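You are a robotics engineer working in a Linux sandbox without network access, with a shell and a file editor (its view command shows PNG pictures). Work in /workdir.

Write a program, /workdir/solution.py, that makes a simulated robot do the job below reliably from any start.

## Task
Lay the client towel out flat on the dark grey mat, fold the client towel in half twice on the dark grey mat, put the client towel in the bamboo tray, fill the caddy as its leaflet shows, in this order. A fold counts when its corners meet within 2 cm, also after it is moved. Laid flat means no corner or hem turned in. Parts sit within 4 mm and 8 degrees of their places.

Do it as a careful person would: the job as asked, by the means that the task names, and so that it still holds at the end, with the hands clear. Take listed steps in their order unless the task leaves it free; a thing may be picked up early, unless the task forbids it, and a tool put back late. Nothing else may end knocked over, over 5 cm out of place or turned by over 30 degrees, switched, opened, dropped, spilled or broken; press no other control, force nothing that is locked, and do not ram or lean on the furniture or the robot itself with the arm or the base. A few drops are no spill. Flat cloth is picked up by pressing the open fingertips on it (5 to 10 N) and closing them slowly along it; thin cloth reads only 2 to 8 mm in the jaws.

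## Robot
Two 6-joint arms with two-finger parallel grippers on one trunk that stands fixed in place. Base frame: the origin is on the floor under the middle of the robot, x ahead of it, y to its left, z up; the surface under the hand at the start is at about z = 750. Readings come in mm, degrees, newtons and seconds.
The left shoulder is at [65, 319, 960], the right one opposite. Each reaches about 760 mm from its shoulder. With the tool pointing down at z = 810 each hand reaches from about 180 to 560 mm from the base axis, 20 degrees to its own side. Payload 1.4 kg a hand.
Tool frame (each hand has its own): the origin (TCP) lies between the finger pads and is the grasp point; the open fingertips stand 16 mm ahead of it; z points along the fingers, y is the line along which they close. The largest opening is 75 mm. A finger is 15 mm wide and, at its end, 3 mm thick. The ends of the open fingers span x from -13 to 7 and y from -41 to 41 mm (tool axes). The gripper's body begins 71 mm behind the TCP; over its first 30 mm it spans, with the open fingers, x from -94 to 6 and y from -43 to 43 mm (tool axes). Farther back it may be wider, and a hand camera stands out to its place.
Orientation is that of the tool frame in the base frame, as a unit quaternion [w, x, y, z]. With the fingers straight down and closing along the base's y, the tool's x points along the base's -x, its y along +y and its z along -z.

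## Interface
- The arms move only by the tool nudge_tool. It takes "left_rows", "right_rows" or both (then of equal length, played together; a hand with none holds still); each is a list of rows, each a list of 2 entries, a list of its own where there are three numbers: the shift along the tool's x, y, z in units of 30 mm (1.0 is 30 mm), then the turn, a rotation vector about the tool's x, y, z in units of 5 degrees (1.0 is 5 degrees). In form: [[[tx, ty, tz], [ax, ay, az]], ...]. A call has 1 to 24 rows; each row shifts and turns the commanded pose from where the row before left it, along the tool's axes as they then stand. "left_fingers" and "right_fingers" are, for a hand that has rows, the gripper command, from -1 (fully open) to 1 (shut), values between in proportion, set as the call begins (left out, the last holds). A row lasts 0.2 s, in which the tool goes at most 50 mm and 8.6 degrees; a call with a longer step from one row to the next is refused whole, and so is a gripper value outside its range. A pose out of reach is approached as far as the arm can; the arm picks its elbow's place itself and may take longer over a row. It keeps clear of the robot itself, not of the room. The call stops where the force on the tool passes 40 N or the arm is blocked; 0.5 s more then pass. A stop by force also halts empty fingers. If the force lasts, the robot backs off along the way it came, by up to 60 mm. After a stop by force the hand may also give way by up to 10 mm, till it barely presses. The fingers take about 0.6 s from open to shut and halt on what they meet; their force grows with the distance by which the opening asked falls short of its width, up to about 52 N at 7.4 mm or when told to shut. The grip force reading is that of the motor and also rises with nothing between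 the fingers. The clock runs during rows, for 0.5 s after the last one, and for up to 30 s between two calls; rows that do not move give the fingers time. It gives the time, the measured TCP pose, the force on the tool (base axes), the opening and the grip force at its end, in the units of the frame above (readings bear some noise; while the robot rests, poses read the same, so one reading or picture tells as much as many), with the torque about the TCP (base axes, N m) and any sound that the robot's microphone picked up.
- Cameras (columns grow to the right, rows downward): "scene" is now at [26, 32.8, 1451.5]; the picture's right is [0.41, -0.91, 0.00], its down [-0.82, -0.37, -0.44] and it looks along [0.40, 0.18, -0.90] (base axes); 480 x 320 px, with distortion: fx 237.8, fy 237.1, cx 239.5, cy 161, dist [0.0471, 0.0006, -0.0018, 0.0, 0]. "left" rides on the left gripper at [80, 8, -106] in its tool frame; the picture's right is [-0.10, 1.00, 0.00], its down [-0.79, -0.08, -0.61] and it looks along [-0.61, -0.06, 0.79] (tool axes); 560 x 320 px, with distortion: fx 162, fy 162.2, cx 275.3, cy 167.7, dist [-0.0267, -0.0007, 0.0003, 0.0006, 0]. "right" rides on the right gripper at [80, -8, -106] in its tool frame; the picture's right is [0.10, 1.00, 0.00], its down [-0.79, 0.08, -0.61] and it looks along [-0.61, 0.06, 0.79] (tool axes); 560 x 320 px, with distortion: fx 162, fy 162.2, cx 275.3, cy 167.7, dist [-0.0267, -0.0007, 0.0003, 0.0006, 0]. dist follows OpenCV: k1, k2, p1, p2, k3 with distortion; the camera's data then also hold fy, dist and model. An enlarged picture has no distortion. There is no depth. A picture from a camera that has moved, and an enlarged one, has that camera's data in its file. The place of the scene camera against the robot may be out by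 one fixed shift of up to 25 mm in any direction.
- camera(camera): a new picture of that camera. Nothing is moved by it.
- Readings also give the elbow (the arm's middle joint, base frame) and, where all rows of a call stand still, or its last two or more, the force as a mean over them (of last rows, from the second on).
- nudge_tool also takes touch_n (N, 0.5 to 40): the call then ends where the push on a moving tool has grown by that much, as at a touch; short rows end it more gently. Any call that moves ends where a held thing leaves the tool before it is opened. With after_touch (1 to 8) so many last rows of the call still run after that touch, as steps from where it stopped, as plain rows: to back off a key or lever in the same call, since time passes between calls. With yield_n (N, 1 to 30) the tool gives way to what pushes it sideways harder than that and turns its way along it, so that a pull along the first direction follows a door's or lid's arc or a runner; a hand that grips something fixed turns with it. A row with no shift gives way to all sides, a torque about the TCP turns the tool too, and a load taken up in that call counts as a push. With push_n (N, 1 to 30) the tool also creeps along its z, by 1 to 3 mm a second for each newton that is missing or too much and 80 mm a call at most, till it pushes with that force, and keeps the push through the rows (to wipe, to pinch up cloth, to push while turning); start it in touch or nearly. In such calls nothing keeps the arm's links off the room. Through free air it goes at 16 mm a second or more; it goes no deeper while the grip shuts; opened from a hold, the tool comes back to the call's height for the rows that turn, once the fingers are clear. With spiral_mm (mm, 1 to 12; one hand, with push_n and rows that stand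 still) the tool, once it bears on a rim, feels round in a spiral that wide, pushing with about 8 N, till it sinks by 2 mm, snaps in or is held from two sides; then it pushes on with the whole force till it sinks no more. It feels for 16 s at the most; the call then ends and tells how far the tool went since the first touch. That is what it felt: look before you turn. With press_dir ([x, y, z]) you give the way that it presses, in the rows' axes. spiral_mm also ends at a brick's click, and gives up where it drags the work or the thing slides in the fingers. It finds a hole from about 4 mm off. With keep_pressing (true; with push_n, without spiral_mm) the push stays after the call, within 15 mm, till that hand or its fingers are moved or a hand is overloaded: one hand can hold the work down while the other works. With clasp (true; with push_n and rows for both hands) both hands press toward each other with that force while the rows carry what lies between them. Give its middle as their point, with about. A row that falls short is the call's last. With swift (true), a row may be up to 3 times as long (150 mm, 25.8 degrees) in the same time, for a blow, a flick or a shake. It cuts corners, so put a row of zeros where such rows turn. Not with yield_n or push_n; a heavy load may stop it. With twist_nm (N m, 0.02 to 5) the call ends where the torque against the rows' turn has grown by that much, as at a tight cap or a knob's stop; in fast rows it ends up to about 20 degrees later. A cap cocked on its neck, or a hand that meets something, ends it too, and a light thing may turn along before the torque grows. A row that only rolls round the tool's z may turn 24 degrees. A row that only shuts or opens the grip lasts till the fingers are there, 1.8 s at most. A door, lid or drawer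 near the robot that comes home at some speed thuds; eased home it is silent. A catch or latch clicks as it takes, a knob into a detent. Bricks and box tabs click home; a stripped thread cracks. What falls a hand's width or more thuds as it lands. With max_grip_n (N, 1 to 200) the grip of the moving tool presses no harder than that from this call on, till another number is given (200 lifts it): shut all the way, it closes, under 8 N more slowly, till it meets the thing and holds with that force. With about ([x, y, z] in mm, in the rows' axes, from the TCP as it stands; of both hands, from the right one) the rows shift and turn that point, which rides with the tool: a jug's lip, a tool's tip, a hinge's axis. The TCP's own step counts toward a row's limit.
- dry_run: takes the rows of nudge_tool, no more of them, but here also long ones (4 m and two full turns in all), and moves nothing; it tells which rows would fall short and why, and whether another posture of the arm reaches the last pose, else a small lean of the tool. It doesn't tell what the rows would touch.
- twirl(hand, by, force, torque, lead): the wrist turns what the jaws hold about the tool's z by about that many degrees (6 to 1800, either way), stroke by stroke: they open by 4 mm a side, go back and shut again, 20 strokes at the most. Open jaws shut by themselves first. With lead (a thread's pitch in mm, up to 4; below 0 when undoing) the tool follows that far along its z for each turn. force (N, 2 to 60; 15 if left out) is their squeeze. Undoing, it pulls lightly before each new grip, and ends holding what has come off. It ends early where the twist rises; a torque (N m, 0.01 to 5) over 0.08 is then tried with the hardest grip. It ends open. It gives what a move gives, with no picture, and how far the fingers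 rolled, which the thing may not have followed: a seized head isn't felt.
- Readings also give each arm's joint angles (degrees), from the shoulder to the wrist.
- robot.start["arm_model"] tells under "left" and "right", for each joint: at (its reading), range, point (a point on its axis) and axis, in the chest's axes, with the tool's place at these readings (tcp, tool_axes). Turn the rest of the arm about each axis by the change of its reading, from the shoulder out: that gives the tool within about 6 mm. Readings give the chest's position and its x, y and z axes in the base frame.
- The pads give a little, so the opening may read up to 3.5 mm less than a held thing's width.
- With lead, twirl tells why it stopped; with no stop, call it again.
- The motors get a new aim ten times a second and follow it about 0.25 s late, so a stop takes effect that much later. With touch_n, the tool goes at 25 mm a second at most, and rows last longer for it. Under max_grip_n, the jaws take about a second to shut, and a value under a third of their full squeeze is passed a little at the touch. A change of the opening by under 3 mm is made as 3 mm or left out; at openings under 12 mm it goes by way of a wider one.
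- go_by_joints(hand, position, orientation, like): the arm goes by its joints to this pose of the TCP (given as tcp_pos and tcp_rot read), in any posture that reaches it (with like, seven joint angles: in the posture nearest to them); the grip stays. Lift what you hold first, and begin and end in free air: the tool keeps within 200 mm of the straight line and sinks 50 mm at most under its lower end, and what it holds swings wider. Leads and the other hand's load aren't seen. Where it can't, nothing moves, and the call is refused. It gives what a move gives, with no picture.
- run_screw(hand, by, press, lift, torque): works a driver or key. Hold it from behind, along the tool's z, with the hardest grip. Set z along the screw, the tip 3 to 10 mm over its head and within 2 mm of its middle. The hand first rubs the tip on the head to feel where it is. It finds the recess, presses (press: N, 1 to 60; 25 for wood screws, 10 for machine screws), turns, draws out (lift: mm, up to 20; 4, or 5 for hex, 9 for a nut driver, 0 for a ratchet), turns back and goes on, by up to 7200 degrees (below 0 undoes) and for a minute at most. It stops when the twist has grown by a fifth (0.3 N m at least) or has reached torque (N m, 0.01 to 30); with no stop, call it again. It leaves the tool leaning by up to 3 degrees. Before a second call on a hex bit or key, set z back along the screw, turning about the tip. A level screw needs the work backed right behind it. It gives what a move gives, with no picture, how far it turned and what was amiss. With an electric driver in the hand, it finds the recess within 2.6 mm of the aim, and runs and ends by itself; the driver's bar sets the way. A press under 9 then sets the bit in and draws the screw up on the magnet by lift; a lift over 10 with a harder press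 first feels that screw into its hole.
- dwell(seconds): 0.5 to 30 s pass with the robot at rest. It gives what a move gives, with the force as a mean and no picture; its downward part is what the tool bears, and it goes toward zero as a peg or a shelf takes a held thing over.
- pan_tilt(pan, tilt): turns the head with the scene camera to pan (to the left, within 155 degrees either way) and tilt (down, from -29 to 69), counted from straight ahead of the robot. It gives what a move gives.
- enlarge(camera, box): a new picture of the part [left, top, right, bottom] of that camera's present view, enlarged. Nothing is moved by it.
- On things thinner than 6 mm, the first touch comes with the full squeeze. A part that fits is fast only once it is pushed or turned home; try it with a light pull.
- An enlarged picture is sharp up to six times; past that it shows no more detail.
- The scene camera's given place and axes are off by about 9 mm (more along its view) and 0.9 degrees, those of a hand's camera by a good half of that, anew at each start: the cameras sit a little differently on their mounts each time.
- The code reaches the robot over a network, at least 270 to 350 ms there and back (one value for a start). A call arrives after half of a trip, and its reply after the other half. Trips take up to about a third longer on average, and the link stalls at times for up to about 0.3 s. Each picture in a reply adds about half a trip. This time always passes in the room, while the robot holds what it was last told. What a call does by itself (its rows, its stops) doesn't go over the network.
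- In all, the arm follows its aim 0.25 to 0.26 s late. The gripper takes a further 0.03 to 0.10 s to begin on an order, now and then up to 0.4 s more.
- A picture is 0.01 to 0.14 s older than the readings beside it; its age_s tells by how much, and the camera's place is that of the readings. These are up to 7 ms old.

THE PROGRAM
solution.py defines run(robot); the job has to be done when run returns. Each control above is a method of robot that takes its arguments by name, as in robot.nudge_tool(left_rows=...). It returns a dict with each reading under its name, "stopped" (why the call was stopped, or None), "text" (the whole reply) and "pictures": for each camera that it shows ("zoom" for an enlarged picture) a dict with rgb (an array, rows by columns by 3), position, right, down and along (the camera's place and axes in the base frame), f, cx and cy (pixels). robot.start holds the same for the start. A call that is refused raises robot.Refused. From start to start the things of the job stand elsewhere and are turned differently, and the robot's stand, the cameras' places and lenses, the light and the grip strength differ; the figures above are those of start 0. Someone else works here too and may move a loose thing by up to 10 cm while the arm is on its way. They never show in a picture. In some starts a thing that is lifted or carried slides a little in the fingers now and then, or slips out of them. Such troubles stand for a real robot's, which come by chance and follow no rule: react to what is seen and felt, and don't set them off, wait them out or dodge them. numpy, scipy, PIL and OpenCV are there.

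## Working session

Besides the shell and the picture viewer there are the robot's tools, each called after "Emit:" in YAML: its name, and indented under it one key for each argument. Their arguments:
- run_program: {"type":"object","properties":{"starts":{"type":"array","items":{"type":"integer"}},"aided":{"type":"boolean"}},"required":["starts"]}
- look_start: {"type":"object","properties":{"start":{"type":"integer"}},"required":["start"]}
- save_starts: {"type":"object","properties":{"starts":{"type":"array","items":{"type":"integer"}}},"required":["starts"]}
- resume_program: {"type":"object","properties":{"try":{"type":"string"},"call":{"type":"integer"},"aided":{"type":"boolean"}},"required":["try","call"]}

Start 0 reads:
time: 0.0
left_tcp_pos: [83.8, 557.5, 979.5]
left_tcp_rot: [-0.002, -0.005, 1.0, -0.001]
left_ft_force: [-0.8, 0.2, -0.4]
left_moment: [0.0, 0.0, 0.01]
left_width: 74.9
left_grasp_force: 0.0
left_joint angles: [-75.3, -1.0, 0.0, 105.8, 75.4, 90.1, -74.6]
left_elbow: [64.1, 314.9, 1223.9]
right_tcp_pos: [269.5, 42.9, 981.2]
right_tcp_rot: [-0.001, -0.004, 1.0, 0.005]
right_ft_force: [-2.1, -0.3, 0.0]
right_moment: [0.04, 0.0, 0.03]
right_width: 74.9
right_grasp_force: 0.1
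right_joint angles: [53.4, 36.7, 0.0, 55.7, 87.2, 89.6, 52.9]
right_elbow: [166.1, -157.1, 1172.0]
chest position: [-0.1, -0.1, 960.1]
chest axes: [[1.0, -0.0004, 0.0], [0.0004, 1.0, 0.0], [0.0, 0.0, 1.0]]
head pan, tilt: [24.5, 63.6]
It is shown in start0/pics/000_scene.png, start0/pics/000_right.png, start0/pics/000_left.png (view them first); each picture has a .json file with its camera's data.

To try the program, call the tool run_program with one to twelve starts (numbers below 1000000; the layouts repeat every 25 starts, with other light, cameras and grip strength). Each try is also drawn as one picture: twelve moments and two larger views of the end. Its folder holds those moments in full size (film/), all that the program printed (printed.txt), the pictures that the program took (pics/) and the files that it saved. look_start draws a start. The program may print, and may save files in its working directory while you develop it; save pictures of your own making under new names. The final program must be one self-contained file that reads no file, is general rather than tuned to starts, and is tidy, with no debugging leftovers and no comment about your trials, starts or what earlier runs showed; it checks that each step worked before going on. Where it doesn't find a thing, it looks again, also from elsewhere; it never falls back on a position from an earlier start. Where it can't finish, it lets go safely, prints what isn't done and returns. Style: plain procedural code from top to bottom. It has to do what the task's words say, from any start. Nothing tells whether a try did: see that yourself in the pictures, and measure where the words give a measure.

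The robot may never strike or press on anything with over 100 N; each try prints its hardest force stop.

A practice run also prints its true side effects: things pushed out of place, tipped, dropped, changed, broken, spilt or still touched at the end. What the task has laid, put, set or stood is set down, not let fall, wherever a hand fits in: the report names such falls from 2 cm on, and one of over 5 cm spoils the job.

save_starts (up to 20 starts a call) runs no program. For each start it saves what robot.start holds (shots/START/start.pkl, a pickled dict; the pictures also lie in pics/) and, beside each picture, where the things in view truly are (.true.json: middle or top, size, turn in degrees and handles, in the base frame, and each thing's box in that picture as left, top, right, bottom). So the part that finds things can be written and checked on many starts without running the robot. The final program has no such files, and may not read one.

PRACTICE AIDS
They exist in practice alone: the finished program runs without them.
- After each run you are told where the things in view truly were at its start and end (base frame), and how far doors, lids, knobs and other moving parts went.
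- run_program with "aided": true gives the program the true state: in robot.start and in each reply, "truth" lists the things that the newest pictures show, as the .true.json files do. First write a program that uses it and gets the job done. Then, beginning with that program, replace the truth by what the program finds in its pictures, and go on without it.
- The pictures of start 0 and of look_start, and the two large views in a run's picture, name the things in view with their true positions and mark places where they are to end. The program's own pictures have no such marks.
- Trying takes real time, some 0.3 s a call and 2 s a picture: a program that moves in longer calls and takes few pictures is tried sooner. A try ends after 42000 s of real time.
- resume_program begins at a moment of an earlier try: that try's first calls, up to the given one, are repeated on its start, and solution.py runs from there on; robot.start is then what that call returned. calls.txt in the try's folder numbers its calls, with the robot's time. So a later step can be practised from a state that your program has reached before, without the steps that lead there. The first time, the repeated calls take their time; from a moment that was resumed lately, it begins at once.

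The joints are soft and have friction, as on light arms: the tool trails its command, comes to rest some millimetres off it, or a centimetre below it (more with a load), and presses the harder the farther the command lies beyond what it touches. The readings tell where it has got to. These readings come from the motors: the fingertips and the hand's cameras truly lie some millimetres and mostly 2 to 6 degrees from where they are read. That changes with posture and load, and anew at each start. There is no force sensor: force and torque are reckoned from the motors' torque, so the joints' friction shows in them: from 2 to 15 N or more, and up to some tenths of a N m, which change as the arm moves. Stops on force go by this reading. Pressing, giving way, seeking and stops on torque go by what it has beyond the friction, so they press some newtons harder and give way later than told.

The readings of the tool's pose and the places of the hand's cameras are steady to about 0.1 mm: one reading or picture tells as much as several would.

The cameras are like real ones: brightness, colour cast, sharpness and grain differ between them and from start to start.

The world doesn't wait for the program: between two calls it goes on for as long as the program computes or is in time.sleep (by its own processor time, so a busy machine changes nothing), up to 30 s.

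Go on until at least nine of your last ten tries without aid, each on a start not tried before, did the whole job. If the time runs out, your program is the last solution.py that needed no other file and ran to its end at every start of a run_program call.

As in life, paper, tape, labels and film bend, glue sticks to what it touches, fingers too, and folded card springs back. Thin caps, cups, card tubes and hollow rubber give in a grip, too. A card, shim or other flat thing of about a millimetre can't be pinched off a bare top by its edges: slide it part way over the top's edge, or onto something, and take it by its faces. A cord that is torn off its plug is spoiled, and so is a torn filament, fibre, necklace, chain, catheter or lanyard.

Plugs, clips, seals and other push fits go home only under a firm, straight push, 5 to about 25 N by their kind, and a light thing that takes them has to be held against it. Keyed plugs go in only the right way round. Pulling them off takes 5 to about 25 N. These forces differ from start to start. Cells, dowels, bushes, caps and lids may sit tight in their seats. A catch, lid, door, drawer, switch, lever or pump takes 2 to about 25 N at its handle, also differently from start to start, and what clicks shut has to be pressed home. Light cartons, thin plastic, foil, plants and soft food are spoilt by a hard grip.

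```bash
cd /workdir; ls -laR . | head -50; cat start0/pics/*.json; nproc; free -g; python3 --version; pip list 2>/dev/null
```

```text
.:
total 16
drwxr-xr-x  4 agent agent 4096 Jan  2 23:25 .
drwxr-xr-x 22 root  root  4096 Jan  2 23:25 ..
drwxr-xr-x  2 agent agent 4096 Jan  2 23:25 pics
drwxr-xr-x  3 agent agent 4096 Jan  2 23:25 start0

./pics:
total 8
drwxr-xr-x 2 agent agent 4096 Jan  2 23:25 .
drwxr-xr-x 4 agent agent 4096 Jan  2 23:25 ..

./start0:
total 12
drwxr-xr-x 3 agent agent 4096 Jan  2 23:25 .
drwxr-xr-x 4 agent agent 4096 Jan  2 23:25 ..
drwxr-xr-x 2 agent agent 4096 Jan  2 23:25 pics

./start0/pics:
total 756
drwxr-xr-x 2 agent agent   4096 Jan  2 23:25 .
drwxr-xr-x 3 agent agent   4096 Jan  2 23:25 ..
-rw-r--r-- 1 agent agent    275 Jan  1  1970 000_left.json
-rw-r--r-- 1 agent agent 262348 Jan  1  1970 000_left.png
-rw-r--r-- 1 agent agent    274 Jan  1  1970 000_right.json
-rw-r--r-- 1 agent agent 228634 Jan  1  1970 000_right.png
-rw-r--r-- 1 agent agent    266 Jan  1  1970 000_scene.json
-rw-r--r-- 1 agent agent 256283 Jan  1  1970 000_scene.png
{"position": [4.2, 564.0, 1086.2], "right": [0.0872, 0.9962, -0.0025], "down": [0.7894, -0.0676, 0.6101], "along": [0.6076, -0.0552, -0.7924], "f": 162.0, "cx": 275.3, "cy": 167.7, "fy": 162.2, "dist": [-0.0267, -0.0007, 0.0003, 0.0006, 0], "model": "radial", "age_s": 0.033}{"position": [190.3, 34.7, 1087.6], "right": [-0.1049, 0.9944, 0.0106], "down": [0.7868, 0.0765, 0.6124], "along": [0.6081, 0.0725, -0.7905], "f": 162.0, "cx": 275.3, "cy": 167.7, "fy": 162.2, "dist": [-0.0267, -0.0007, 0.0003, 0.0006, 0], "model": "radial", "age_s": 0.035}{"position": [26.0, 32.8, 1451.5], "right": [0.414, -0.9103, 0.0], "down": [-0.8157, -0.371, -0.4439], "along": [0.404, 0.1838, -0.8961], "f": 237.8, "cx": 239.5, "cy":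 161.0, "fy": 237.1, "dist": [0.0471, 0.0006, -0.0018, 0.0, 0], "model": "radial", "age_s": 0.049}2
               total        used        free      shared  buff/cache   available
Mem:               3           0           3           0           0           3
Swap:              0           0           0
Python 3.13.15
```

View /workdir/start0/pics/000_scene.png

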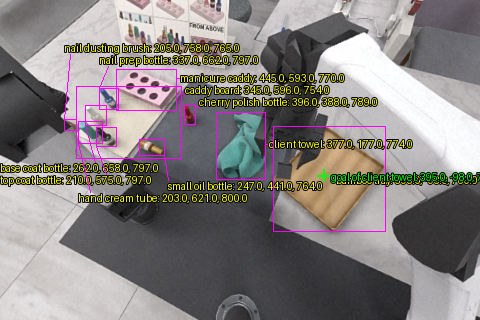

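View /workdir/start0/pics/000_right.png

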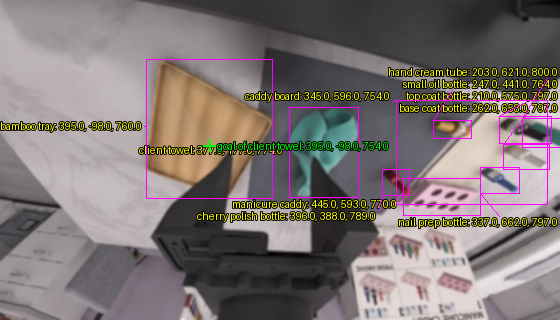

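View /workdir/start0/pics/000_left.png

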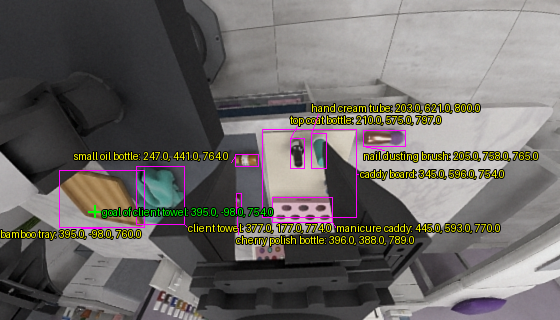

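Emit:
save_starts:
  starts: [0,1,2,3,4,5,6,7,8,9,10,11]

```text
shots/0: start.pkl, pics/000_scene.true.json, pics/000_right.true.json, pics/000_left.true.json
shots/1: start.pkl, pics/000_scene.true.json, pics/000_right.true.json, pics/000_left.true.json
shots/2: start.pkl, pics/000_scene.true.json, pics/000_right.true.json, pics/000_left.true.json
shots/3: start.pkl, pics/000_scene.true.json, pics/000_right.true.json, pics/000_left.true.json
shots/4: start.pkl, pics/000_scene.true.json, pics/000_right.true.json, pics/000_left.true.json
shots/5: start.pkl, pics/000_scene.true.json, pics/000_right.true.json, pics/000_left.true.json
shots/6: start.pkl, pics/000_scene.true.json, pics/000_right.true.json, pics/000_left.true.json
shots/7: start.pkl, pics/000_scene.true.json, pics/000_right.true.json, pics/000_left.true.json
shots/8: start.pkl, pics/000_scene.true.json, pics/000_right.true.json, pics/000_left.true.json
shots/9: start.pkl, pics/000_scene.true.json, pics/000_right.true.json, pics/000_left.true.json
shots/10: start.pkl, pics/000_scene.true.json, pics/000_right.true.json, pics/000_left.true.json
shots/11: start.pkl, pics/000_scene.true.json, pics/000_right.true.json, pics/000_left.true.json
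```

Emit:
look_start:
  start: 1

```text
time: 0.0
left_tcp_pos: [158.3, 538.8, 979.4]
left_tcp_rot: [-0.002, -0.004, 1.0, 0.003]
left_ft_force: [-0.6, -0.3, -0.3]
left_moment: [0.0, -0.04, 0.02]
left_width: 74.9
left_grasp_force: 0.1
left_joint angles: [-59.1, 1.2, 0.0, 103.6, 75.1, 90.3, -58.6]
left_elbow: [73.1, 321.8, 1224.0]
right_tcp_pos: [271.7, 26.7, 981.7]
right_tcp_rot: [0.002, -0.005, 1.0, 0.002]
right_ft_force: [-1.1, -1.0, -0.1]
right_moment: [-0.01, -0.03, -0.05]
right_width: 74.9
right_grasp_force: 0.0
right_joint angles: [52.0, 33.4, 0.0, 60.8, 85.5, 90.0, 51.3]
right_elbow: [162.1, -169.8, 1180.0]
chest position: [0.1, 0.1, 960.0]
chest axes: [[1.0, 0.0, 0.0], [0.0, 1.0, 0.0], [0.0, 0.0, 1.0]]
head pan, tilt: [35.3, 58.4]
pictures: runs/002_start1/pics/000_scene.png, runs/002_start1/pics/000_right.png, runs/002_start1/pics/000_left.png
```

Emit:
save_starts:
  starts: [12,13,14,15,16,17,18,19,20,21,22,23,24]

```text
shots/12: start.pkl, pics/000_scene.true.json, pics/000_right.true.json, pics/000_left.true.json
shots/13: start.pkl, pics/000_scene.true.json, pics/000_right.true.json, pics/000_left.true.json
shots/14: start.pkl, pics/000_scene.true.json, pics/000_right.true.json, pics/000_left.true.json
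shots/15: start.pkl, pics/000_scene.true.json, pics/000_right.true.json, pics/000_left.true.json
shots/16: start.pkl, pics/000_scene.true.json, pics/000_right.true.json, pics/000_left.true.json
shots/17: start.pkl, pics/000_scene.true.json, pics/000_right.true.json, pics/000_left.true.json
shots/18: start.pkl, pics/000_scene.true.json, pics/000_right.true.json, pics/000_left.true.json
shots/19: start.pkl, pics/000_scene.true.json, pics/000_right.true.json, pics/000_left.true.json
shots/20: start.pkl, pics/000_scene.true.json, pics/000_right.true.json, pics/000_left.true.json
shots/21: start.pkl, pics/000_scene.true.json, pics/000_right.true.json, pics/000_left.true.json
shots/22: start.pkl, pics/000_scene.true.json, pics/000_right.true.json, pics/000_left.true.json
shots/23: start.pkl, pics/000_scene.true.json, pics/000_right.true.json, pics/000_left.true.json
shots/24: start.pkl, pics/000_scene.true.json, pics/000_right.true.json, pics/000_left.true.json
```

```bash
cd /workdir; ls shots/0 shots/0/pics; cat shots/0/pics/000_scene.true.json; echo; python3 -c "
import pickle
d=pickle.load(open('shots/0/start.pkl','rb'))
for k,v in d.items():
    if k=='pictures':
        for c,p in v.items(): print(c,{a:(b if a!='rgb' else b.shape) for a,b in p.items()})
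    else: print(k,repr(v))
"; python3 -c "
import cv2,numpy,scipy,PIL;print(cv2.__version__,numpy.__version__,scipy.__version__,PIL.__version__)
import importlib
for m in ['matplotlib','sklearn','skimage','torch','mujoco']:
    print(m, importlib.util.find_spec(m) is not None)"
```

```text
shots/0:
pics
start.pkl

shots/0/pics:
000_left.json
000_left.png
000_left.true.json
000_right.json
000_right.png
000_right.true.json
000_scene.json
000_scene.png
000_scene.true.json
{"time_s": 0.0, "things": [{"name": "client towel", "centre": [377.0, 177.0, 774.0], "corners": [[293.0, 114.0, 753.0], [479.0, 155.0, 798.0], [509.0, 234.0, 753.0], [274.0, 222.0, 760.0]], "top_z": 840.0, "own_corners": [[275.0, 150.0, 753.0], [400.0, 201.0, 753.0], [509.0, 234.0, 753.0], [272.0, 138.0, 753.0]], "lies_open": 0.22, "box": [216, 112, 265, 179]}, {"name": "dark grey mat", "top": [380.0, 250.0, 750.0], "size": [470.0, 390.0], "yaw": -90.0}, {"name": "bamboo tray", "top": [395.0, -98.0, 754.0], "size": [208.0, 258.0], "yaw": -110.0}, {"name": "manicure caddy", "centre": [445.0, 593.0, 770.0], "size": [184.0, 98.0, 24.0], "yaw": -92.0, "tilt": 0, "foot_top_z": [758.0, 782.0], "box": [116, 69, 176, 110]}, {"name": "base coat bottle", "centre": [262.0, 658.0, 797.0], "size": [29.0, 29.0, 78.0], "yaw": 111.0, "tilt": 0, "foot_top_z": [758.0, 836.0], "box": [85, 105, 106, 125]}, {"name": "cherry polish bottle", "centre": [396.0, 388.0, 789.0], "size": [29.0, 29.0, 78.0], "yaw": 161.0, "tilt": 0, "foot_top_z": [750.0, 828.0], "box": [184, 105, 195, 124]}, {"name": "top coat bottle", "centre": [210.0, 575.0, 797.0], "size": [29.0, 29.0, 78.0], "yaw": -2.0, "tilt": 0, "foot_top_z": [758.0, 836.0], "box": [96, 127, 116, 146]}, {"name": "nail prep bottle", "centre": [337.0, 662.0, 797.0], "size": [29.0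, 29.0, 78.0], "yaw": -92.0, "tilt": 0, "foot_top_z": [758.0, 836.0], "box": [99, 88, 118, 109]}, {"name": "small oil bottle", "centre": [247.0, 441.0, 764.0], "size": [29.0, 29.0, 78.0], "yaw": 179.0, "tilt": 90, "foot_top_z": [747.0, 782.0], "box": [139, 139, 164, 155]}, {"name": "hand cream tube", "centre": [203.0, 621.0, 800.0], "size": [29.0, 29.0, 85.0], "yaw": 87.0, "tilt": 0, "foot_top_z": [758.0, 843.0], "box": [78, 121, 102, 143]}, {"name": "nail dusting brush", "centre": [205.0, 758.0, 765.0], "size": [31.0, 31.0, 76.0], "yaw": -3.0, "tilt": 89, "foot_top_z": [747.0, 783.0], "box": [64, 119, 76, 130]}, {"name": "bamboo tray", "centre": [395.0, -98.0, 760.0], "size": [220.0, 270.0, 20.0], "yaw": -110.0, "tilt": 0, "foot_top_z": [750.0, 770.0], "box": [273, 126, 385, 231]}, {"name": "caddy board", "centre": [345.0, 596.0, 754.0], "size": [200.0, 320.0, 8.0], "yaw": -92.0, "tilt": 0, "foot_top_z": [750.0, 758.0], "box": [76, 86, 181, 158]}]}
stopped None
text 'time: 0.0\nleft_tcp_pos: [83.8, 557.5, 979.5]\nleft_tcp_rot: [-0.002, -0.005, 1.0, -0.001]\nleft_ft_force: [-0.8, 0.2, -0.4]\nleft_moment: [0.0, 0.0, 0.01]\nleft_width: 74.9\nleft_grasp_force: 0.0\nleft_joint angles: [-75.3, -1.0, 0.0, 105.8, 75.4, 90.1, -74.6]\nleft_elbow: [64.1, 314.9, 1223.9]\nright_tcp_pos: [269.5, 42.9, 981.2]\nright_tcp_rot: [-0.001, -0.004, 1.0, 0.005]\nright_ft_force: [-2.1, -0.3, 0.0]\nright_moment: [0.04, 0.0, 0.03]\nright_width: 74.9\nright_grasp_force: 0.1\nright_joint angles: [53.4, 36.7, 0.0, 55.7, 87.2, 89.6, 52.9]\nright_elbow: [166.1, -157.1, 1172.0]\nchest position: [-0.1, -0.1, 960.1]\nchest axes: [[1.0, -0.0004, 0.0], [0.0004, 1.0, 0.0], [0.0, 0.0, 1.0]]\nhead pan, tilt: [24.5, 63.6]'
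time 0.0
left_tcp_pos [83.8, 557.5, 979.5]
left_tcp_rot [-0.002, -0.005, 1.0, -0.001]
left_ft_force [-0.8, 0.2, -0.4]
left_moment [0.0, 0.0, 0.01]
left_width 74.9
left_grasp_force 0.0
left_joint angles [-75.3, -1.0, 0.0, 105.8, 75.4, 90.1, -74.6]
left_elbow [64.1, 314.9, 1223.9]
right_tcp_pos [269.5, 42.9, 981.2]
right_tcp_rot [-0.001, -0.004, 1.0, 0.005]
right_ft_force [-2.1, -0.3, 0.0]
right_moment [0.04, 0.0, 0.03]
right_width 74.9
right_grasp_force 0.1
right_joint angles [53.4, 36.7, 0.0, 55.7, 87.2, 89.6, 52.9]
right_elbow [166.1, -157.1, 1172.0]
chest position [-0.1, -0.1, 960.1]
chest axes [[1.0, -0.0004, 0.0], [0.0004, 1.0, 0.0], [0.0, 0.0, 1.0]]
head pan, tilt [24.5, 63.6]
scene {'position': array([  26. ,   32.8, 1451.5]), 'right': array([ 0.414 , -0.9103,  0.    ]), 'down': array([-0.8157, -0.371 , -0.4439]), 'along': array([ 0.404 ,  0.1838, -0.8961]), 'f': 237.8, 'cx': 239.5, 'cy': 161.0, 'fy': 237.1, 'dist': array([ 0.0471,  0.0006, -0.0018,  0.    ,  0.    ]), 'model': 'radial', 'age_s': 0.049, 'rgb': (320, 480, 3)}
right {'position': array([ 190.3,   34.7, 1087.6]), 'right': array([-0.1049,  0.9944,  0.0106]), 'down': array([0.7868, 0.0765, 0.6124]), 'along': array([ 0.6081,  0.0725, -0.7905]), 'f': 162.0, 'cx': 275.3, 'cy': 167.7, 'fy': 162.2, 'dist': array([-0.0267, -0.0007,  0.0003,  0.0006,  0.    ]), 'model': 'radial', 'age_s': 0.035, 'rgb': (320, 560, 3)}
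left {'position': array([   4.2,  564. , 1086.2]), 'right': array([ 0.0872,  0.9962, -0.0025]), 'down': array([ 0.7894, -0.0676,  0.6101]), 'along': array([ 0.6076, -0.0552, -0.7924]), 'f': 162.0, 'cx': 275.3, 'cy': 167.7, 'fy': 162.2, 'dist': array([-0.0267, -0.0007,  0.0003,  0.0006,  0.    ]), 'model': 'radial', 'age_s': 0.033, 'rgb': (320, 560, 3)}
arm_model {'left': {'at': [-75.27, -1.0, 0.0, 105.78, 75.42, 90.14, -74.63], 'range': [[-148.0, 173.0], [-88.0, 118.0], [0.0, 0.0], [2.0, 175.0], [-88.0, 88.0], [2.0, 178.0], [-118.0, 118.0]], 'point': [[60.0, 300.0, -40.9], [65.1, 319.3, 0.0], [65.1, 319.3, 0.0], [63.9, 314.9, 264.0], [128.1, 558.8, 259.5], [138.0, 596.8, 185.4], [127.9, 558.5, 150.2]], 'axis': [[0.0, 0.0, -1.0], [-0.9671, 0.2543, 0.0], [0.0, 0.0, 0.0], [-0.9671, 0.2543, 0.0], [-0.9671, 0.2543, 0.0], [0.2543, 0.9671, -0.0033], [0.0032, 0.0026, 1.0]], 'slides': [False, False, False, False, False, False, False], 'tcp': [83.4, 557.6, 19.3], 'tool_axes': [[-0.9999, -0.0111, 0.0032], [-0.0111, 0.9999, -0.0025], [-0.0032, -0.0026, -1.0]]}, 'right': {'at': [53.4, 36.71, 0.0, 55.67, 87.18, 89.6, 52.93], 'range': [[-148.0, 173.0], [-88.0, 118.0], [0.0, 0.0], [2.0, 175.0], [-88.0, 88.0], [2.0, 178.0], [-118.0, 118.0]], 'point': [[60.0, -300.0, -40.9], [71.9, -283.9, 0.0], [71.9, -283.9, 0.0], [166.0, -157.2, 211.6], [313.4, 41.3, 261.4], [337.3, 73.4, 187.7], [313.7, 42.1, 152.1]], 'axis': [[0.0, 0.0, 1.0], [-0.8029, 0.5962, 0.0], [0.0, 0.0, 0.0], [-0.8029, 0.5962, 0.0], [-0.8029, 0.5962, 0.0], [-0.5962, -0.8028, -0.0076], [-0.0011, 0.0103, -0.9999]], 'slides': [False, False, False, False, False, False, False], 'tcp': [269.6, 43.1, 21.2], 'tool_axes': [[-1.0, -0.0083, 0.001], [-0.0083, 0.9999, 0.0103], [-0.0011, 0.0103, -0.9999]]}}
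4.12.0 2.3.5 1.16.1 12.3.0
matplotlib False
sklearn False
skimage False
torch False
mujoco True
```

```bash
cd /workdir; mkdir -p dev my; cat > dev/montage.py <<'E'
import cv2, numpy as np, pickle
ims=[pickle.load(open(f'shots/{i}/start.pkl','rb'))['pictures']['scene']['rgb'][:,:,::-1].copy() for i in range(25)]
for i,m in enumerate(ims): cv2.putText(m,str(i),(5,20),0,0.7,(0,0,255),2)
ims+= [np.zeros_like(ims[0])]*2
for k in range(3):
    g=ims[9*k:9*k+9]
    cv2.imwrite(f'my/m{k}.png',np.vstack([np.hstack(g[3*r:3*r+3]) for r in range(3)]))
E
python3 dev/montage.py; python3 - <<'E'
import json
for i in range(25):
    T={}
    for c in ['scene','left','right']:
        for t in json.load(open(f'/workdir/shots/{i}/pics/000_{c}.true.json'))['things']:
            T[t['name']+('_top' if 'top' in t else '')]=t
    print('==',i)
    for n,t in T.items():
        if n=='client towel': print('  ',n,t['centre'],t['own_corners'],t['lies_open'],t['top_z'])
        elif n=='bamboo tray_top': continue
        else: print('  ',n,[int(v) for v in t.get('centre',t.get('top'))],[int(v) for v in t['size']],t['yaw'],t.get('tilt'))
    if i>=7: break
E
```

```text
== 0
   client towel [377.0, 177.0, 774.0] [[275.0, 150.0, 753.0], [400.0, 201.0, 753.0], [509.0, 234.0, 753.0], [272.0, 138.0, 753.0]] 0.22 840.0
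   dark grey mat_top [380, 250, 750] [470, 390] -90.0 None
   manicure caddy [445, 593, 770] [184, 98, 24] -92.0 0
   base coat bottle [262, 658, 797] [29, 29, 78] 111.0 0
   cherry polish bottle [396, 388, 789] [29, 29, 78] 161.0 0
   top coat bottle [210, 575, 797] [29, 29, 78] -2.0 0
   nail prep bottle [337, 662, 797] [29, 29, 78] -92.0 0
   small oil bottle [247, 441, 764] [29, 29, 78] 179.0 90
   hand cream tube [203, 621, 800] [29, 29, 85] 87.0 0
   nail dusting brush [205, 758, 765] [31, 31, 76] -3.0 89
   bamboo tray [395, -98, 760] [220, 270, 20] -110.0 0
   caddy board [345, 596, 754] [200, 320, 8] -92.0 0
== 1
   client towel [330.0, 221.0, 779.0] [[244.0, 164.0, 753.0], [350.0, 249.0, 753.0], [447.0, 294.0, 753.0], [231.0, 186.0, 778.0]] 0.19 850.0
   dark grey mat_top [380, 250, 750] [470, 390] -90.0 None
   manicure caddy [504, 531, 770] [184, 98, 24] 98.0 0
   base coat bottle [237, 513, 797] [29, 29, 78] -139.0 0
   cherry polish bottle [340, 447, 764] [29, 29, 78] 1.0 90
   top coat bottle [315, 669, 797] [29, 29, 78] -155.0 0
   nail prep bottle [372, 688, 797] [29, 29, 78] -40.0 0
   small oil bottle [390, 607, 797] [29, 29, 78] 10.0 0
   hand cream tube [476, 748, 764] [29, 29, 85] 175.0 92
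   nail dusting brush [223, 581, 796] [31, 31, 76] 89.0 0
   bamboo tray [374, -22, 760] [220, 270, 20] -83.0 0
   caddy board [373, 594, 754] [200, 320, 8] -91.0 0
== 2
   client towel [301.0, 206.0, 777.0] [[217.0, 144.0, 753.0], [319.0, 231.0, 753.0], [426.0, 284.0, 753.0], [197.0, 161.0, 789.0]] 0.18 845.0
   dark grey mat_top [380, 250, 750] [470, 390] -90.0 None
   manicure caddy [478, 656, 770] [184, 98, 24] 115.0 0
   base coat bottle [214, 502, 797] [29, 29, 78] -3.0 0
   cherry polish bottle [376, 439, 764] [29, 29, 78] -178.0 90
   top coat bottle [304, 450, 764] [29, 29, 78] 179.0 90
   nail prep bottle [279, 636, 797] [29, 29, 78] 87.0 0
   small oil bottle [355, 544, 797] [29, 29, 78] -83.0 0
   hand cream tube [200, 583, 800] [29, 29, 85] -15.0 0
   nail dusting brush [293, 692, 796] [31, 31, 76] -105.0 0
   bamboo tray [343, -44, 760] [220, 270, 20] -68.0 0
   caddy board [355, 600, 754] [200, 320, 8] -90.0 0
== 3
   client towel [380.0, 206.0, 779.0] [[274.0, 199.0, 753.0], [409.0, 216.0, 753.0], [523.0, 185.0, 757.0], [282.0, 225.0, 776.0]] 0.18 847.0
   dark grey mat_top [380, 300, 750] [470, 390] -90.0 None
   manicure caddy [467, 676, 770] [184, 98, 24] -7.0 0
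   base coat bottle [225, 639, 797] [29, 29, 78] -178.0 0
   cherry polish bottle [230, 710, 797] [29, 29, 78] 80.0 0
   top coat bottle [495, 565, 797] [29, 29, 78] 56.0 0
   nail prep bottle [276, 674, 797] [29, 29, 78] 4.0 0
   small oil bottle [335, 741, 797] [29, 29, 78] -8.0 0
   hand cream tube [223, 583, 800] [29, 29, 85] 49.0 0
   nail dusting brush [451, 509, 765] [31, 31, 76] 9.0 89
   bamboo tray [389, -30, 760] [220, 270, 20] -74.0 0
   caddy board [347, 648, 754] [200, 320, 8] -88.0 0
== 4
   client towel [319.0, 228.0, 779.0] [[242.0, 159.0, 753.0], [334.0, 259.0, 753.0], [432.0, 321.0, 753.0], [229.0, 172.0, 777.0]] 0.18 846.0
   dark grey mat_top [380, 250, 750] [470, 390] -90.0 None
   manicure caddy [493, 626, 770] [184, 98, 24] -67.0 0
   base coat bottle [222, 637, 797] [29, 29, 78] 147.0 0
   cherry polish bottle [213, 505, 797] [29, 29, 78] -81.0 0
   top coat bottle [290, 663, 797] [29, 29, 78] -84.0 0
   nail prep bottle [373, 436, 764] [29, 29, 78] 2.0 90
   small oil bottle [286, 445, 764] [29, 29, 78] -177.0 90
   hand cream tube [281, 611, 800] [29, 29, 85] 135.0 0
   nail dusting brush [357, 659, 796] [31, 31, 76] 129.0 0
   bamboo tray [374, -112, 760] [220, 270, 20] -88.0 0
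   caddy board [355, 600, 754] [200, 320, 8] -90.0 0
== 5
   client towel [281.0, 161.0, 780.0] [[181.0, 144.0, 753.0], [311.0, 174.0, 753.0], [417.0, 168.0, 753.0], [174.0, 161.0, 792.0]] 0.18 853.0
   dark grey mat_top [380, 250, 750] [470, 390] -90.0 None
   manicure caddy [464, 684, 770] [184, 98, 24] 7.0 0
   base coat bottle [264, 700, 797] [29, 29, 78] -6.0 0
   cherry polish bottle [479, 529, 797] [29, 29, 78] -80.0 0
   top coat bottle [207, 574, 797] [29, 29, 78] -41.0 0
   nail prep bottle [428, 533, 797] [29, 29, 78] -52.0 0
   small oil bottle [353, 568, 797] [29, 29, 78] -30.0 0
   hand cream tube [200, 675, 800] [29, 29, 85] 124.0 0
   nail dusting brush [263, 515, 796] [31, 31, 76] -93.0 0
   bamboo tray [340, -19, 760] [220, 270, 20] -80.0 0
   caddy board [338, 603, 754] [200, 320, 8] -94.0 0
== 6
   client towel [346.0, 183.0, 778.0] [[265.0, 123.0, 753.0], [366.0, 211.0, 753.0], [467.0, 256.0, 753.0], [254.0, 138.0, 772.0]] 0.18 843.0
   dark grey mat_top [380, 250, 750] [470, 390] -90.0 None
   manicure caddy [458, 583, 770] [184, 98, 24] -90.0 0
   base coat bottle [248, 661, 797] [29, 29, 78] -70.0 0
   cherry polish bottle [301, 739, 764] [29, 29, 78] -179.0 90
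   top coat bottle [304, 535, 797] [29, 29, 78] 19.0 0
   nail prep bottle [361, 665, 797] [29, 29, 78] 158.0 0
   small oil bottle [202, 504, 797] [29, 29, 78] 48.0 0
   hand cream tube [370, 526, 800] [29, 29, 85] 1.0 0
   nail dusting brush [348, 582, 796] [31, 31, 76] -90.0 0
   bamboo tray [316, -20, 760] [220, 270, 20] -91.0 0
   caddy board [358, 582, 754] [200, 320, 8] -90.0 0
== 7
   client towel [303.0, 175.0, 779.0] [[186.0, 153.0, 753.0], [329.0, 190.0, 753.0], [443.0, 201.0, 753.0], [196.0, 166.0, 789.0]] 0.19 847.0
   dark grey mat_top [380, 250, 750] [470, 390] -90.0 None
   manicure caddy [488, 588, 770] [184, 98, 24] -97.0 0
   base coat bottle [385, 559, 797] [29, 29, 78] 157.0 0
   cherry polish bottle [313, 498, 797] [29, 29, 78] 143.0 0
   top coat bottle [311, 659, 797] [29, 29, 78] -167.0 0
   nail prep bottle [299, 568, 797] [29, 29, 78] 167.0 0
   small oil bottle [228, 609, 797] [29, 29, 78] -3.0 0
   hand cream tube [379, 512, 800] [29, 29, 85] 168.0 0
   nail dusting brush [385, 728, 765] [31, 31, 76] -1.0 89
   bamboo tray [349, -90, 760] [220, 270, 20] -85.0 0
   caddy board [383, 586, 754] [200, 320, 8] -96.0 0
```

View /workdir/my/m0.png

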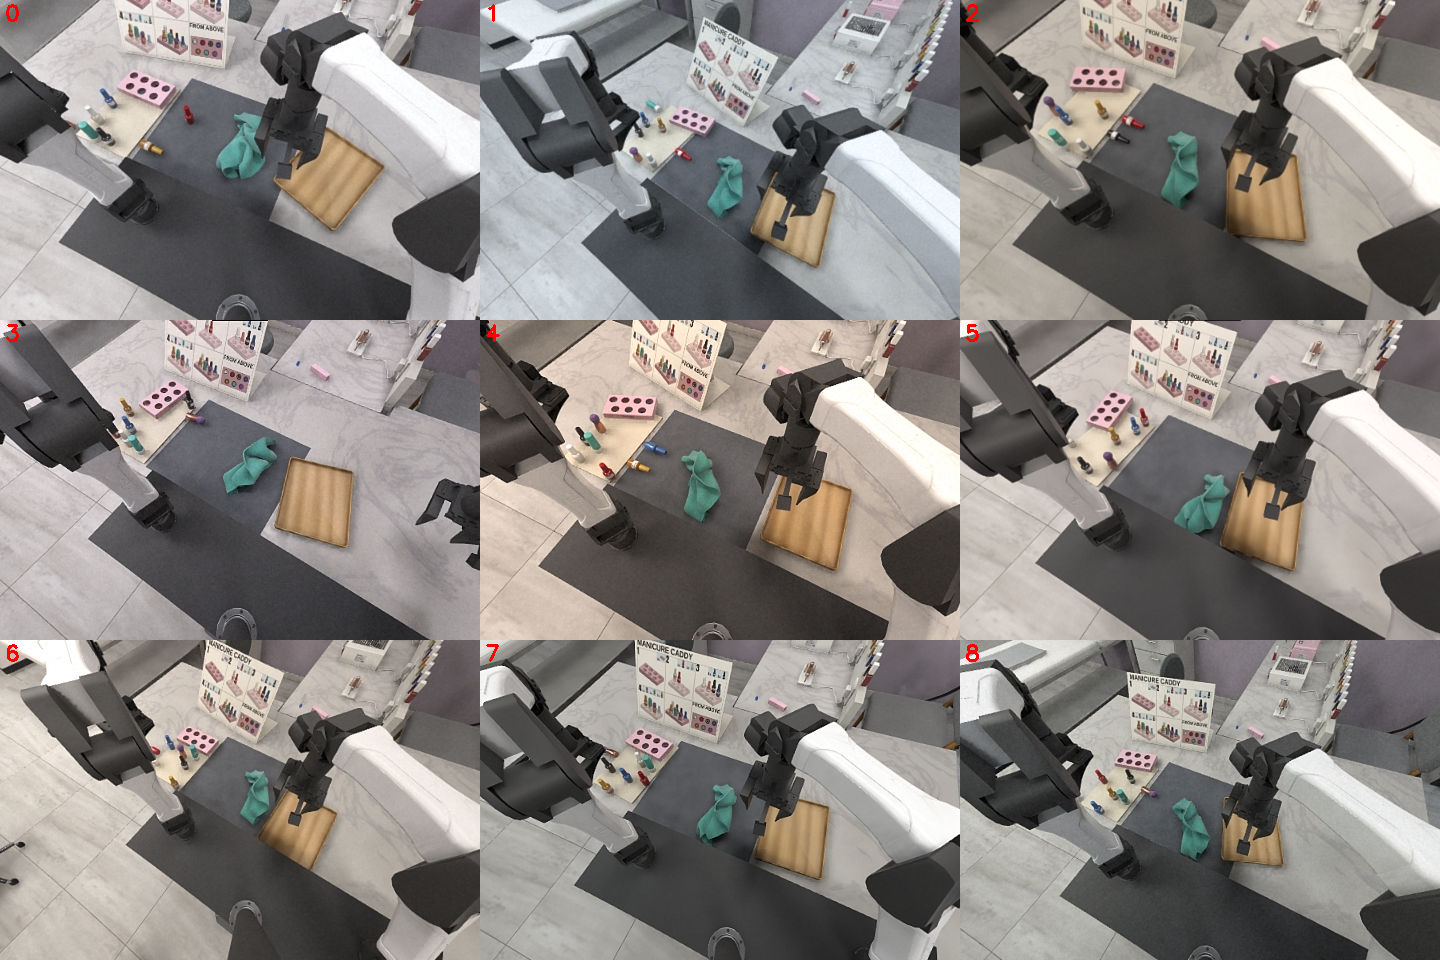

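View /workdir/my/m1.png

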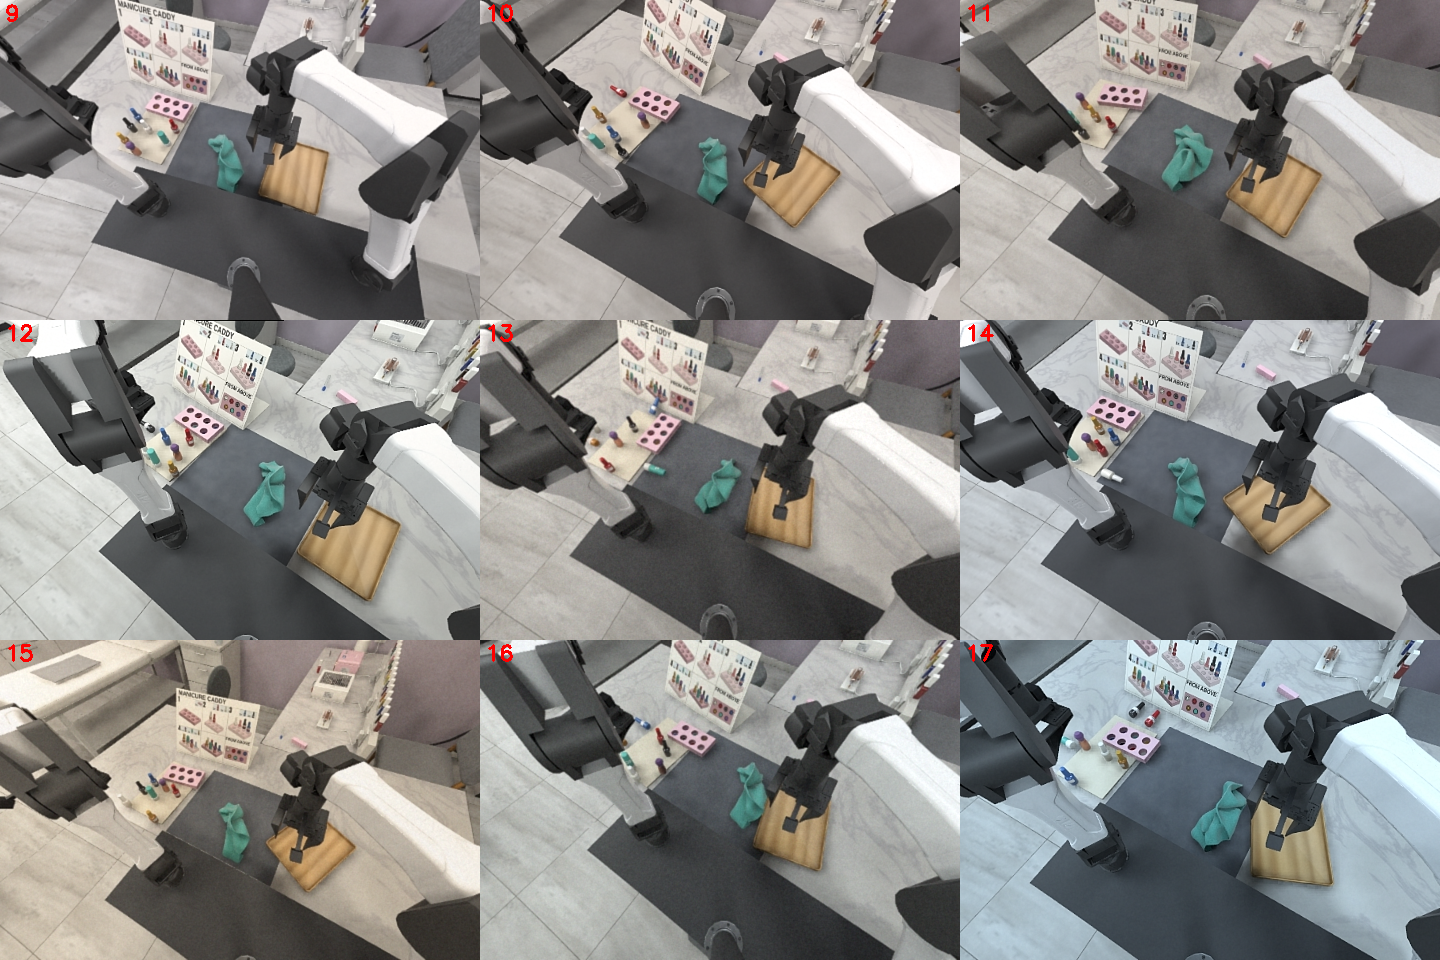

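View /workdir/my/m2.png

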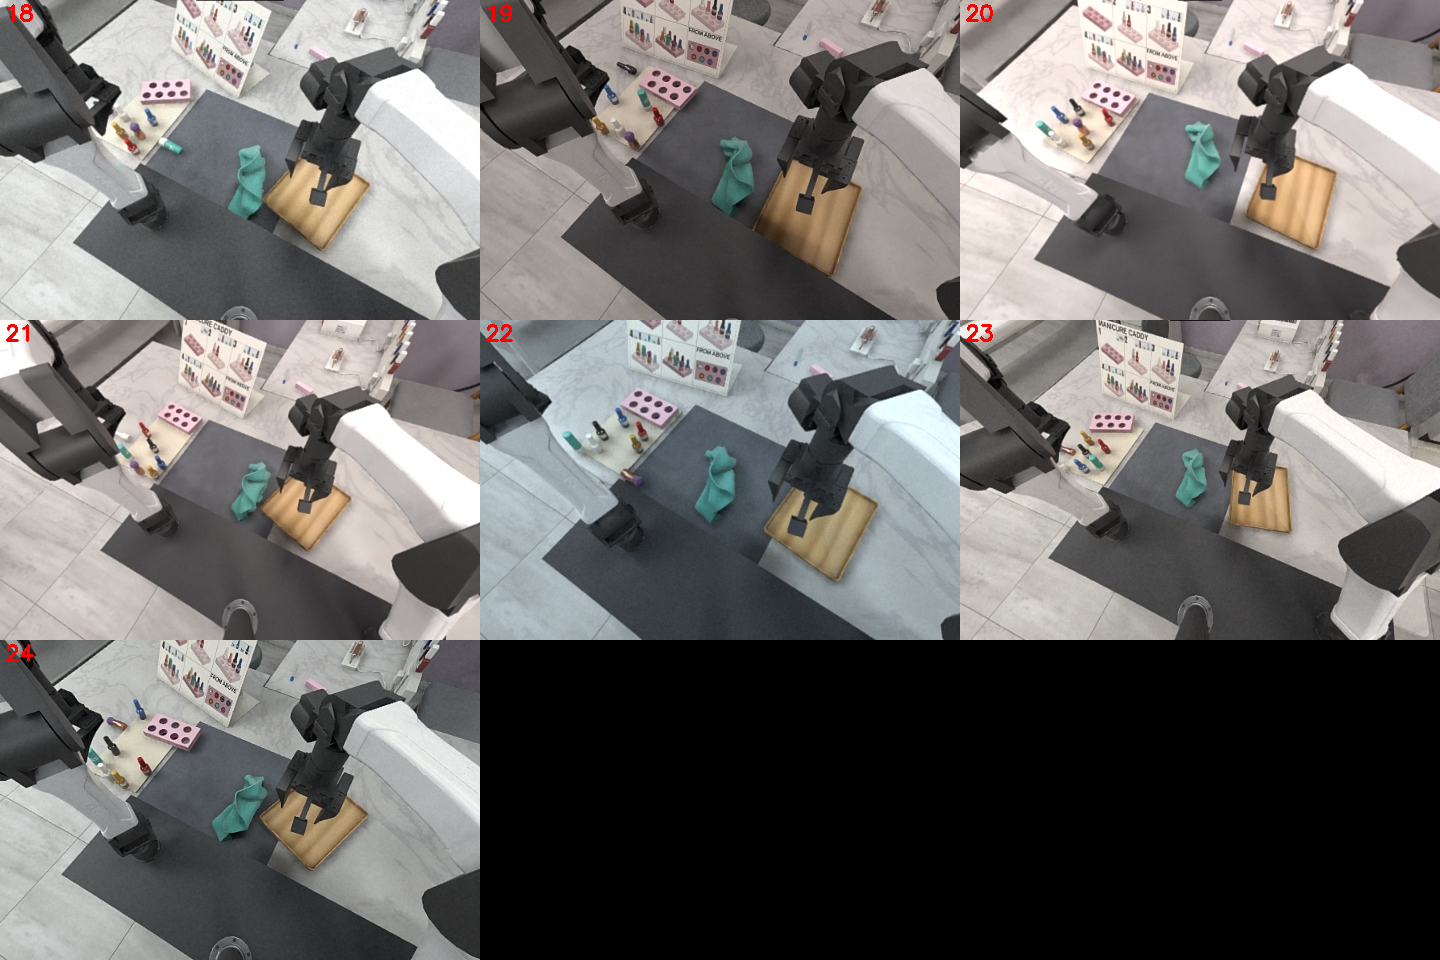

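```bash
cd /workdir; python3 - <<'E'
import json
short={'manicure caddy':'CAD','base coat bottle':'base','cherry polish bottle':'cher','top coat bottle':'top','nail prep bottle':'prep','small oil bottle':'oil','hand cream tube':'tube','nail dusting brush':'brush','bamboo tray':'tray','caddy board':'board','dark grey mat_top':'mat'}
for i in range(25):
    T={}
    for c in ['scene','left','right']:
        for t in json.load(open(f'/workdir/shots/{i}/pics/000_{c}.true.json'))['things']:
            T[t['name']+('_top' if 'top' in t else '')]=t
    s=f'{i}: '
    for n in ['dark grey mat_top','caddy board','manicure caddy','bamboo tray']:
        t=T[n]; c=t.get('centre',t.get('top')); s+=f"{short[n]}({c[0]:.0f},{c[1]:.0f},{t['yaw']:.0f}) "
    c=T['client towel']['centre']; s+=f'tow({c[0]:.0f},{c[1]:.0f}) '
    for n,t in T.items():
        if n not in short and n not in('client towel','bamboo tray_top'): s+=' NEW '+n
        if 'foot_top_z' in t and t['size'][2]>70 and t['foot_top_z'][0]<757:
            c=t['centre']; s+=f"| {short[n]}({c[0]:.0f},{c[1]:.0f},{t['yaw']:.0f},{'LY' if t['tilt']>45 else 'up'}) "
    print(s, len(T))
E
cat > solution.py <<'E'
import numpy as np
def proj(p,P):
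    d=np.array(P,float)-p['position']
    z=d@p['along']
    return p['cx']+p['f']*(d@p['right'])/z, p['cy']+p['f']*(d@p['down'])/z
def zoom(robot,p,P,w):
    u,v=proj(p,P)
    r=robot.enlarge(camera='scene',box=[int(u-w/2),int(v-w/3),int(u+w/2),int(v+w/3)])
    print(r['text']); print({k:(v if k!='rgb' else v.shape) for k,v in r['pictures']['zoom'].items()})
def run(robot):
    r=robot.go_by_joints(hand='right',position=[250,-300,1000],orientation=[0,0,1,0])
    print(r['text'])
    r=robot.pan_tilt(pan=35,tilt=48)
    print(r['text'], r['pictures'].keys())
    r=robot.camera(camera='scene'); p=r['pictures']['scene']
    print(r['text'], r.keys())
    zoom(robot,p,[660,430,880],160)
    zoom(robot,p,[660,430,880],80)
    zoom(robot,p,[660,380,810],60)
    zoom(robot,p,[380,600,780],160)
    zoom(robot,p,[450,600,780],80)
    zoom(robot,p,[350,200,780],120)
    print(r.get('truth'))
E
```

```text
0: mat(380,250,-90) board(345,596,-92) CAD(445,593,-92) tray(395,-98,-110) tow(377,177) | cher(396,388,161,up) | oil(247,441,179,LY) | brush(205,758,-3,LY)  13
1: mat(380,250,-90) board(373,594,-91) CAD(504,531,98) tray(374,-22,-83) tow(330,221) | cher(340,447,1,LY) | tube(476,748,175,LY)  13
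2: mat(380,250,-90) board(355,600,-90) CAD(478,656,115) tray(343,-44,-68) tow(301,206) | cher(376,439,-178,LY) | top(304,450,179,LY)  13
3: mat(380,300,-90) board(347,648,-88) CAD(467,676,-7) tray(389,-30,-74) tow(380,206) | brush(451,509,9,LY)  13
4: mat(380,250,-90) board(355,600,-90) CAD(493,626,-67) tray(374,-112,-88) tow(319,228) | prep(373,436,2,LY) | oil(286,445,-177,LY)  13
5: mat(380,250,-90) board(338,603,-94) CAD(464,684,7) tray(340,-19,-80) tow(281,161)  13
6: mat(380,250,-90) board(358,582,-90) CAD(458,583,-90) tray(316,-20,-91) tow(346,183) | cher(301,739,-179,LY)  13
7: mat(380,250,-90) board(383,586,-96) CAD(488,588,-97) tray(349,-90,-85) tow(303,175) | brush(385,728,-1,LY)  13
8: mat(380,250,-90) board(350,602,-90) CAD(498,623,103) tray(394,2,-70) tow(295,214) | base(205,758,-180,LY) | brush(368,464,175,LY)  13
9: mat(380,150,-90) board(388,501,-94) CAD(488,493,-94) tray(333,-106,-94) tow(300,162)  13
10: mat(380,250,-90) board(359,577,-97) CAD(461,533,87) tray(398,-73,-110) tow(309,183) | cher(458,716,-9,LY)  13
11: mat(380,300,-90) board(376,678,-81) CAD(470,637,109) tray(380,-50,-101) tow(336,267)  13
12: mat(380,250,-90) board(367,585,-93) CAD(467,580,-93) tray(372,-99,-91) tow(362,184) | top(338,752,-3,LY)  13
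13: mat(380,250,-90) board(355,600,-90) CAD(439,519,-1) tray(365,-53,-79) tow(329,176) | base(339,772,-161,up) | prep(556,616,-20,LY) | oil(280,756,-1,LY) | tube(281,438,-174,LY)  13
14: mat(380,300,-90) board(355,650,-90) CAD(455,650,-90) tray(384,-39,-118) tow(292,234) | base(224,488,0,LY)  13
15: mat(380,250,-90) board(365,611,-92) CAD(459,583,-81) tray(392,-67,-117) tow(313,223)  13
16: mat(380,250,-90) board(355,594,-94) CAD(473,507,89) tray(371,-17,-76) tow(380,159) | prep(423,745,-3,LY) | oil(296,759,176,LY)  13
17: mat(380,250,-90) board(355,600,-90) CAD(428,552,90) tray(374,-67,-67) tow(327,131) | cher(570,556,-89,LY) | top(578,636,-93,LY) | tube(316,767,-5,LY)  13
18: mat(380,250,-90) board(355,600,-90) CAD(474,600,123) tray(360,-52,-104) tow(289,141) | top(302,765,-3,LY) | tube(284,444,172,LY)  13
19: mat(380,250,-90) board(366,600,-88) CAD(462,565,-92) tray(317,-33,-87) tow(301,191) | top(462,762,-179,LY)  13
20: mat(380,250,-90) board(377,614,-96) CAD(477,604,-96) tray(347,-139,-96) tow(380,177)  13
21: mat(380,250,-90) board(355,600,-90) CAD(507,594,-96) tray(370,-60,-108) tow(329,136) | base(310,764,-177,LY)  13
22: mat(380,250,-90) board(355,600,-90) CAD(455,600,-90) tray(396,-75,-96) tow(332,229) | brush(206,462,0,LY)  13
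23: mat(380,250,-90) board(350,605,-89) CAD(475,649,-68) tray(393,-78,-76) tow(359,190) | brush(268,745,-177,LY)  13
24: mat(380,250,-90) board(357,599,-88) CAD(465,530,95) tray(395,-49,-111) tow(314,157) | brush(400,738,-179,LY)  13
```

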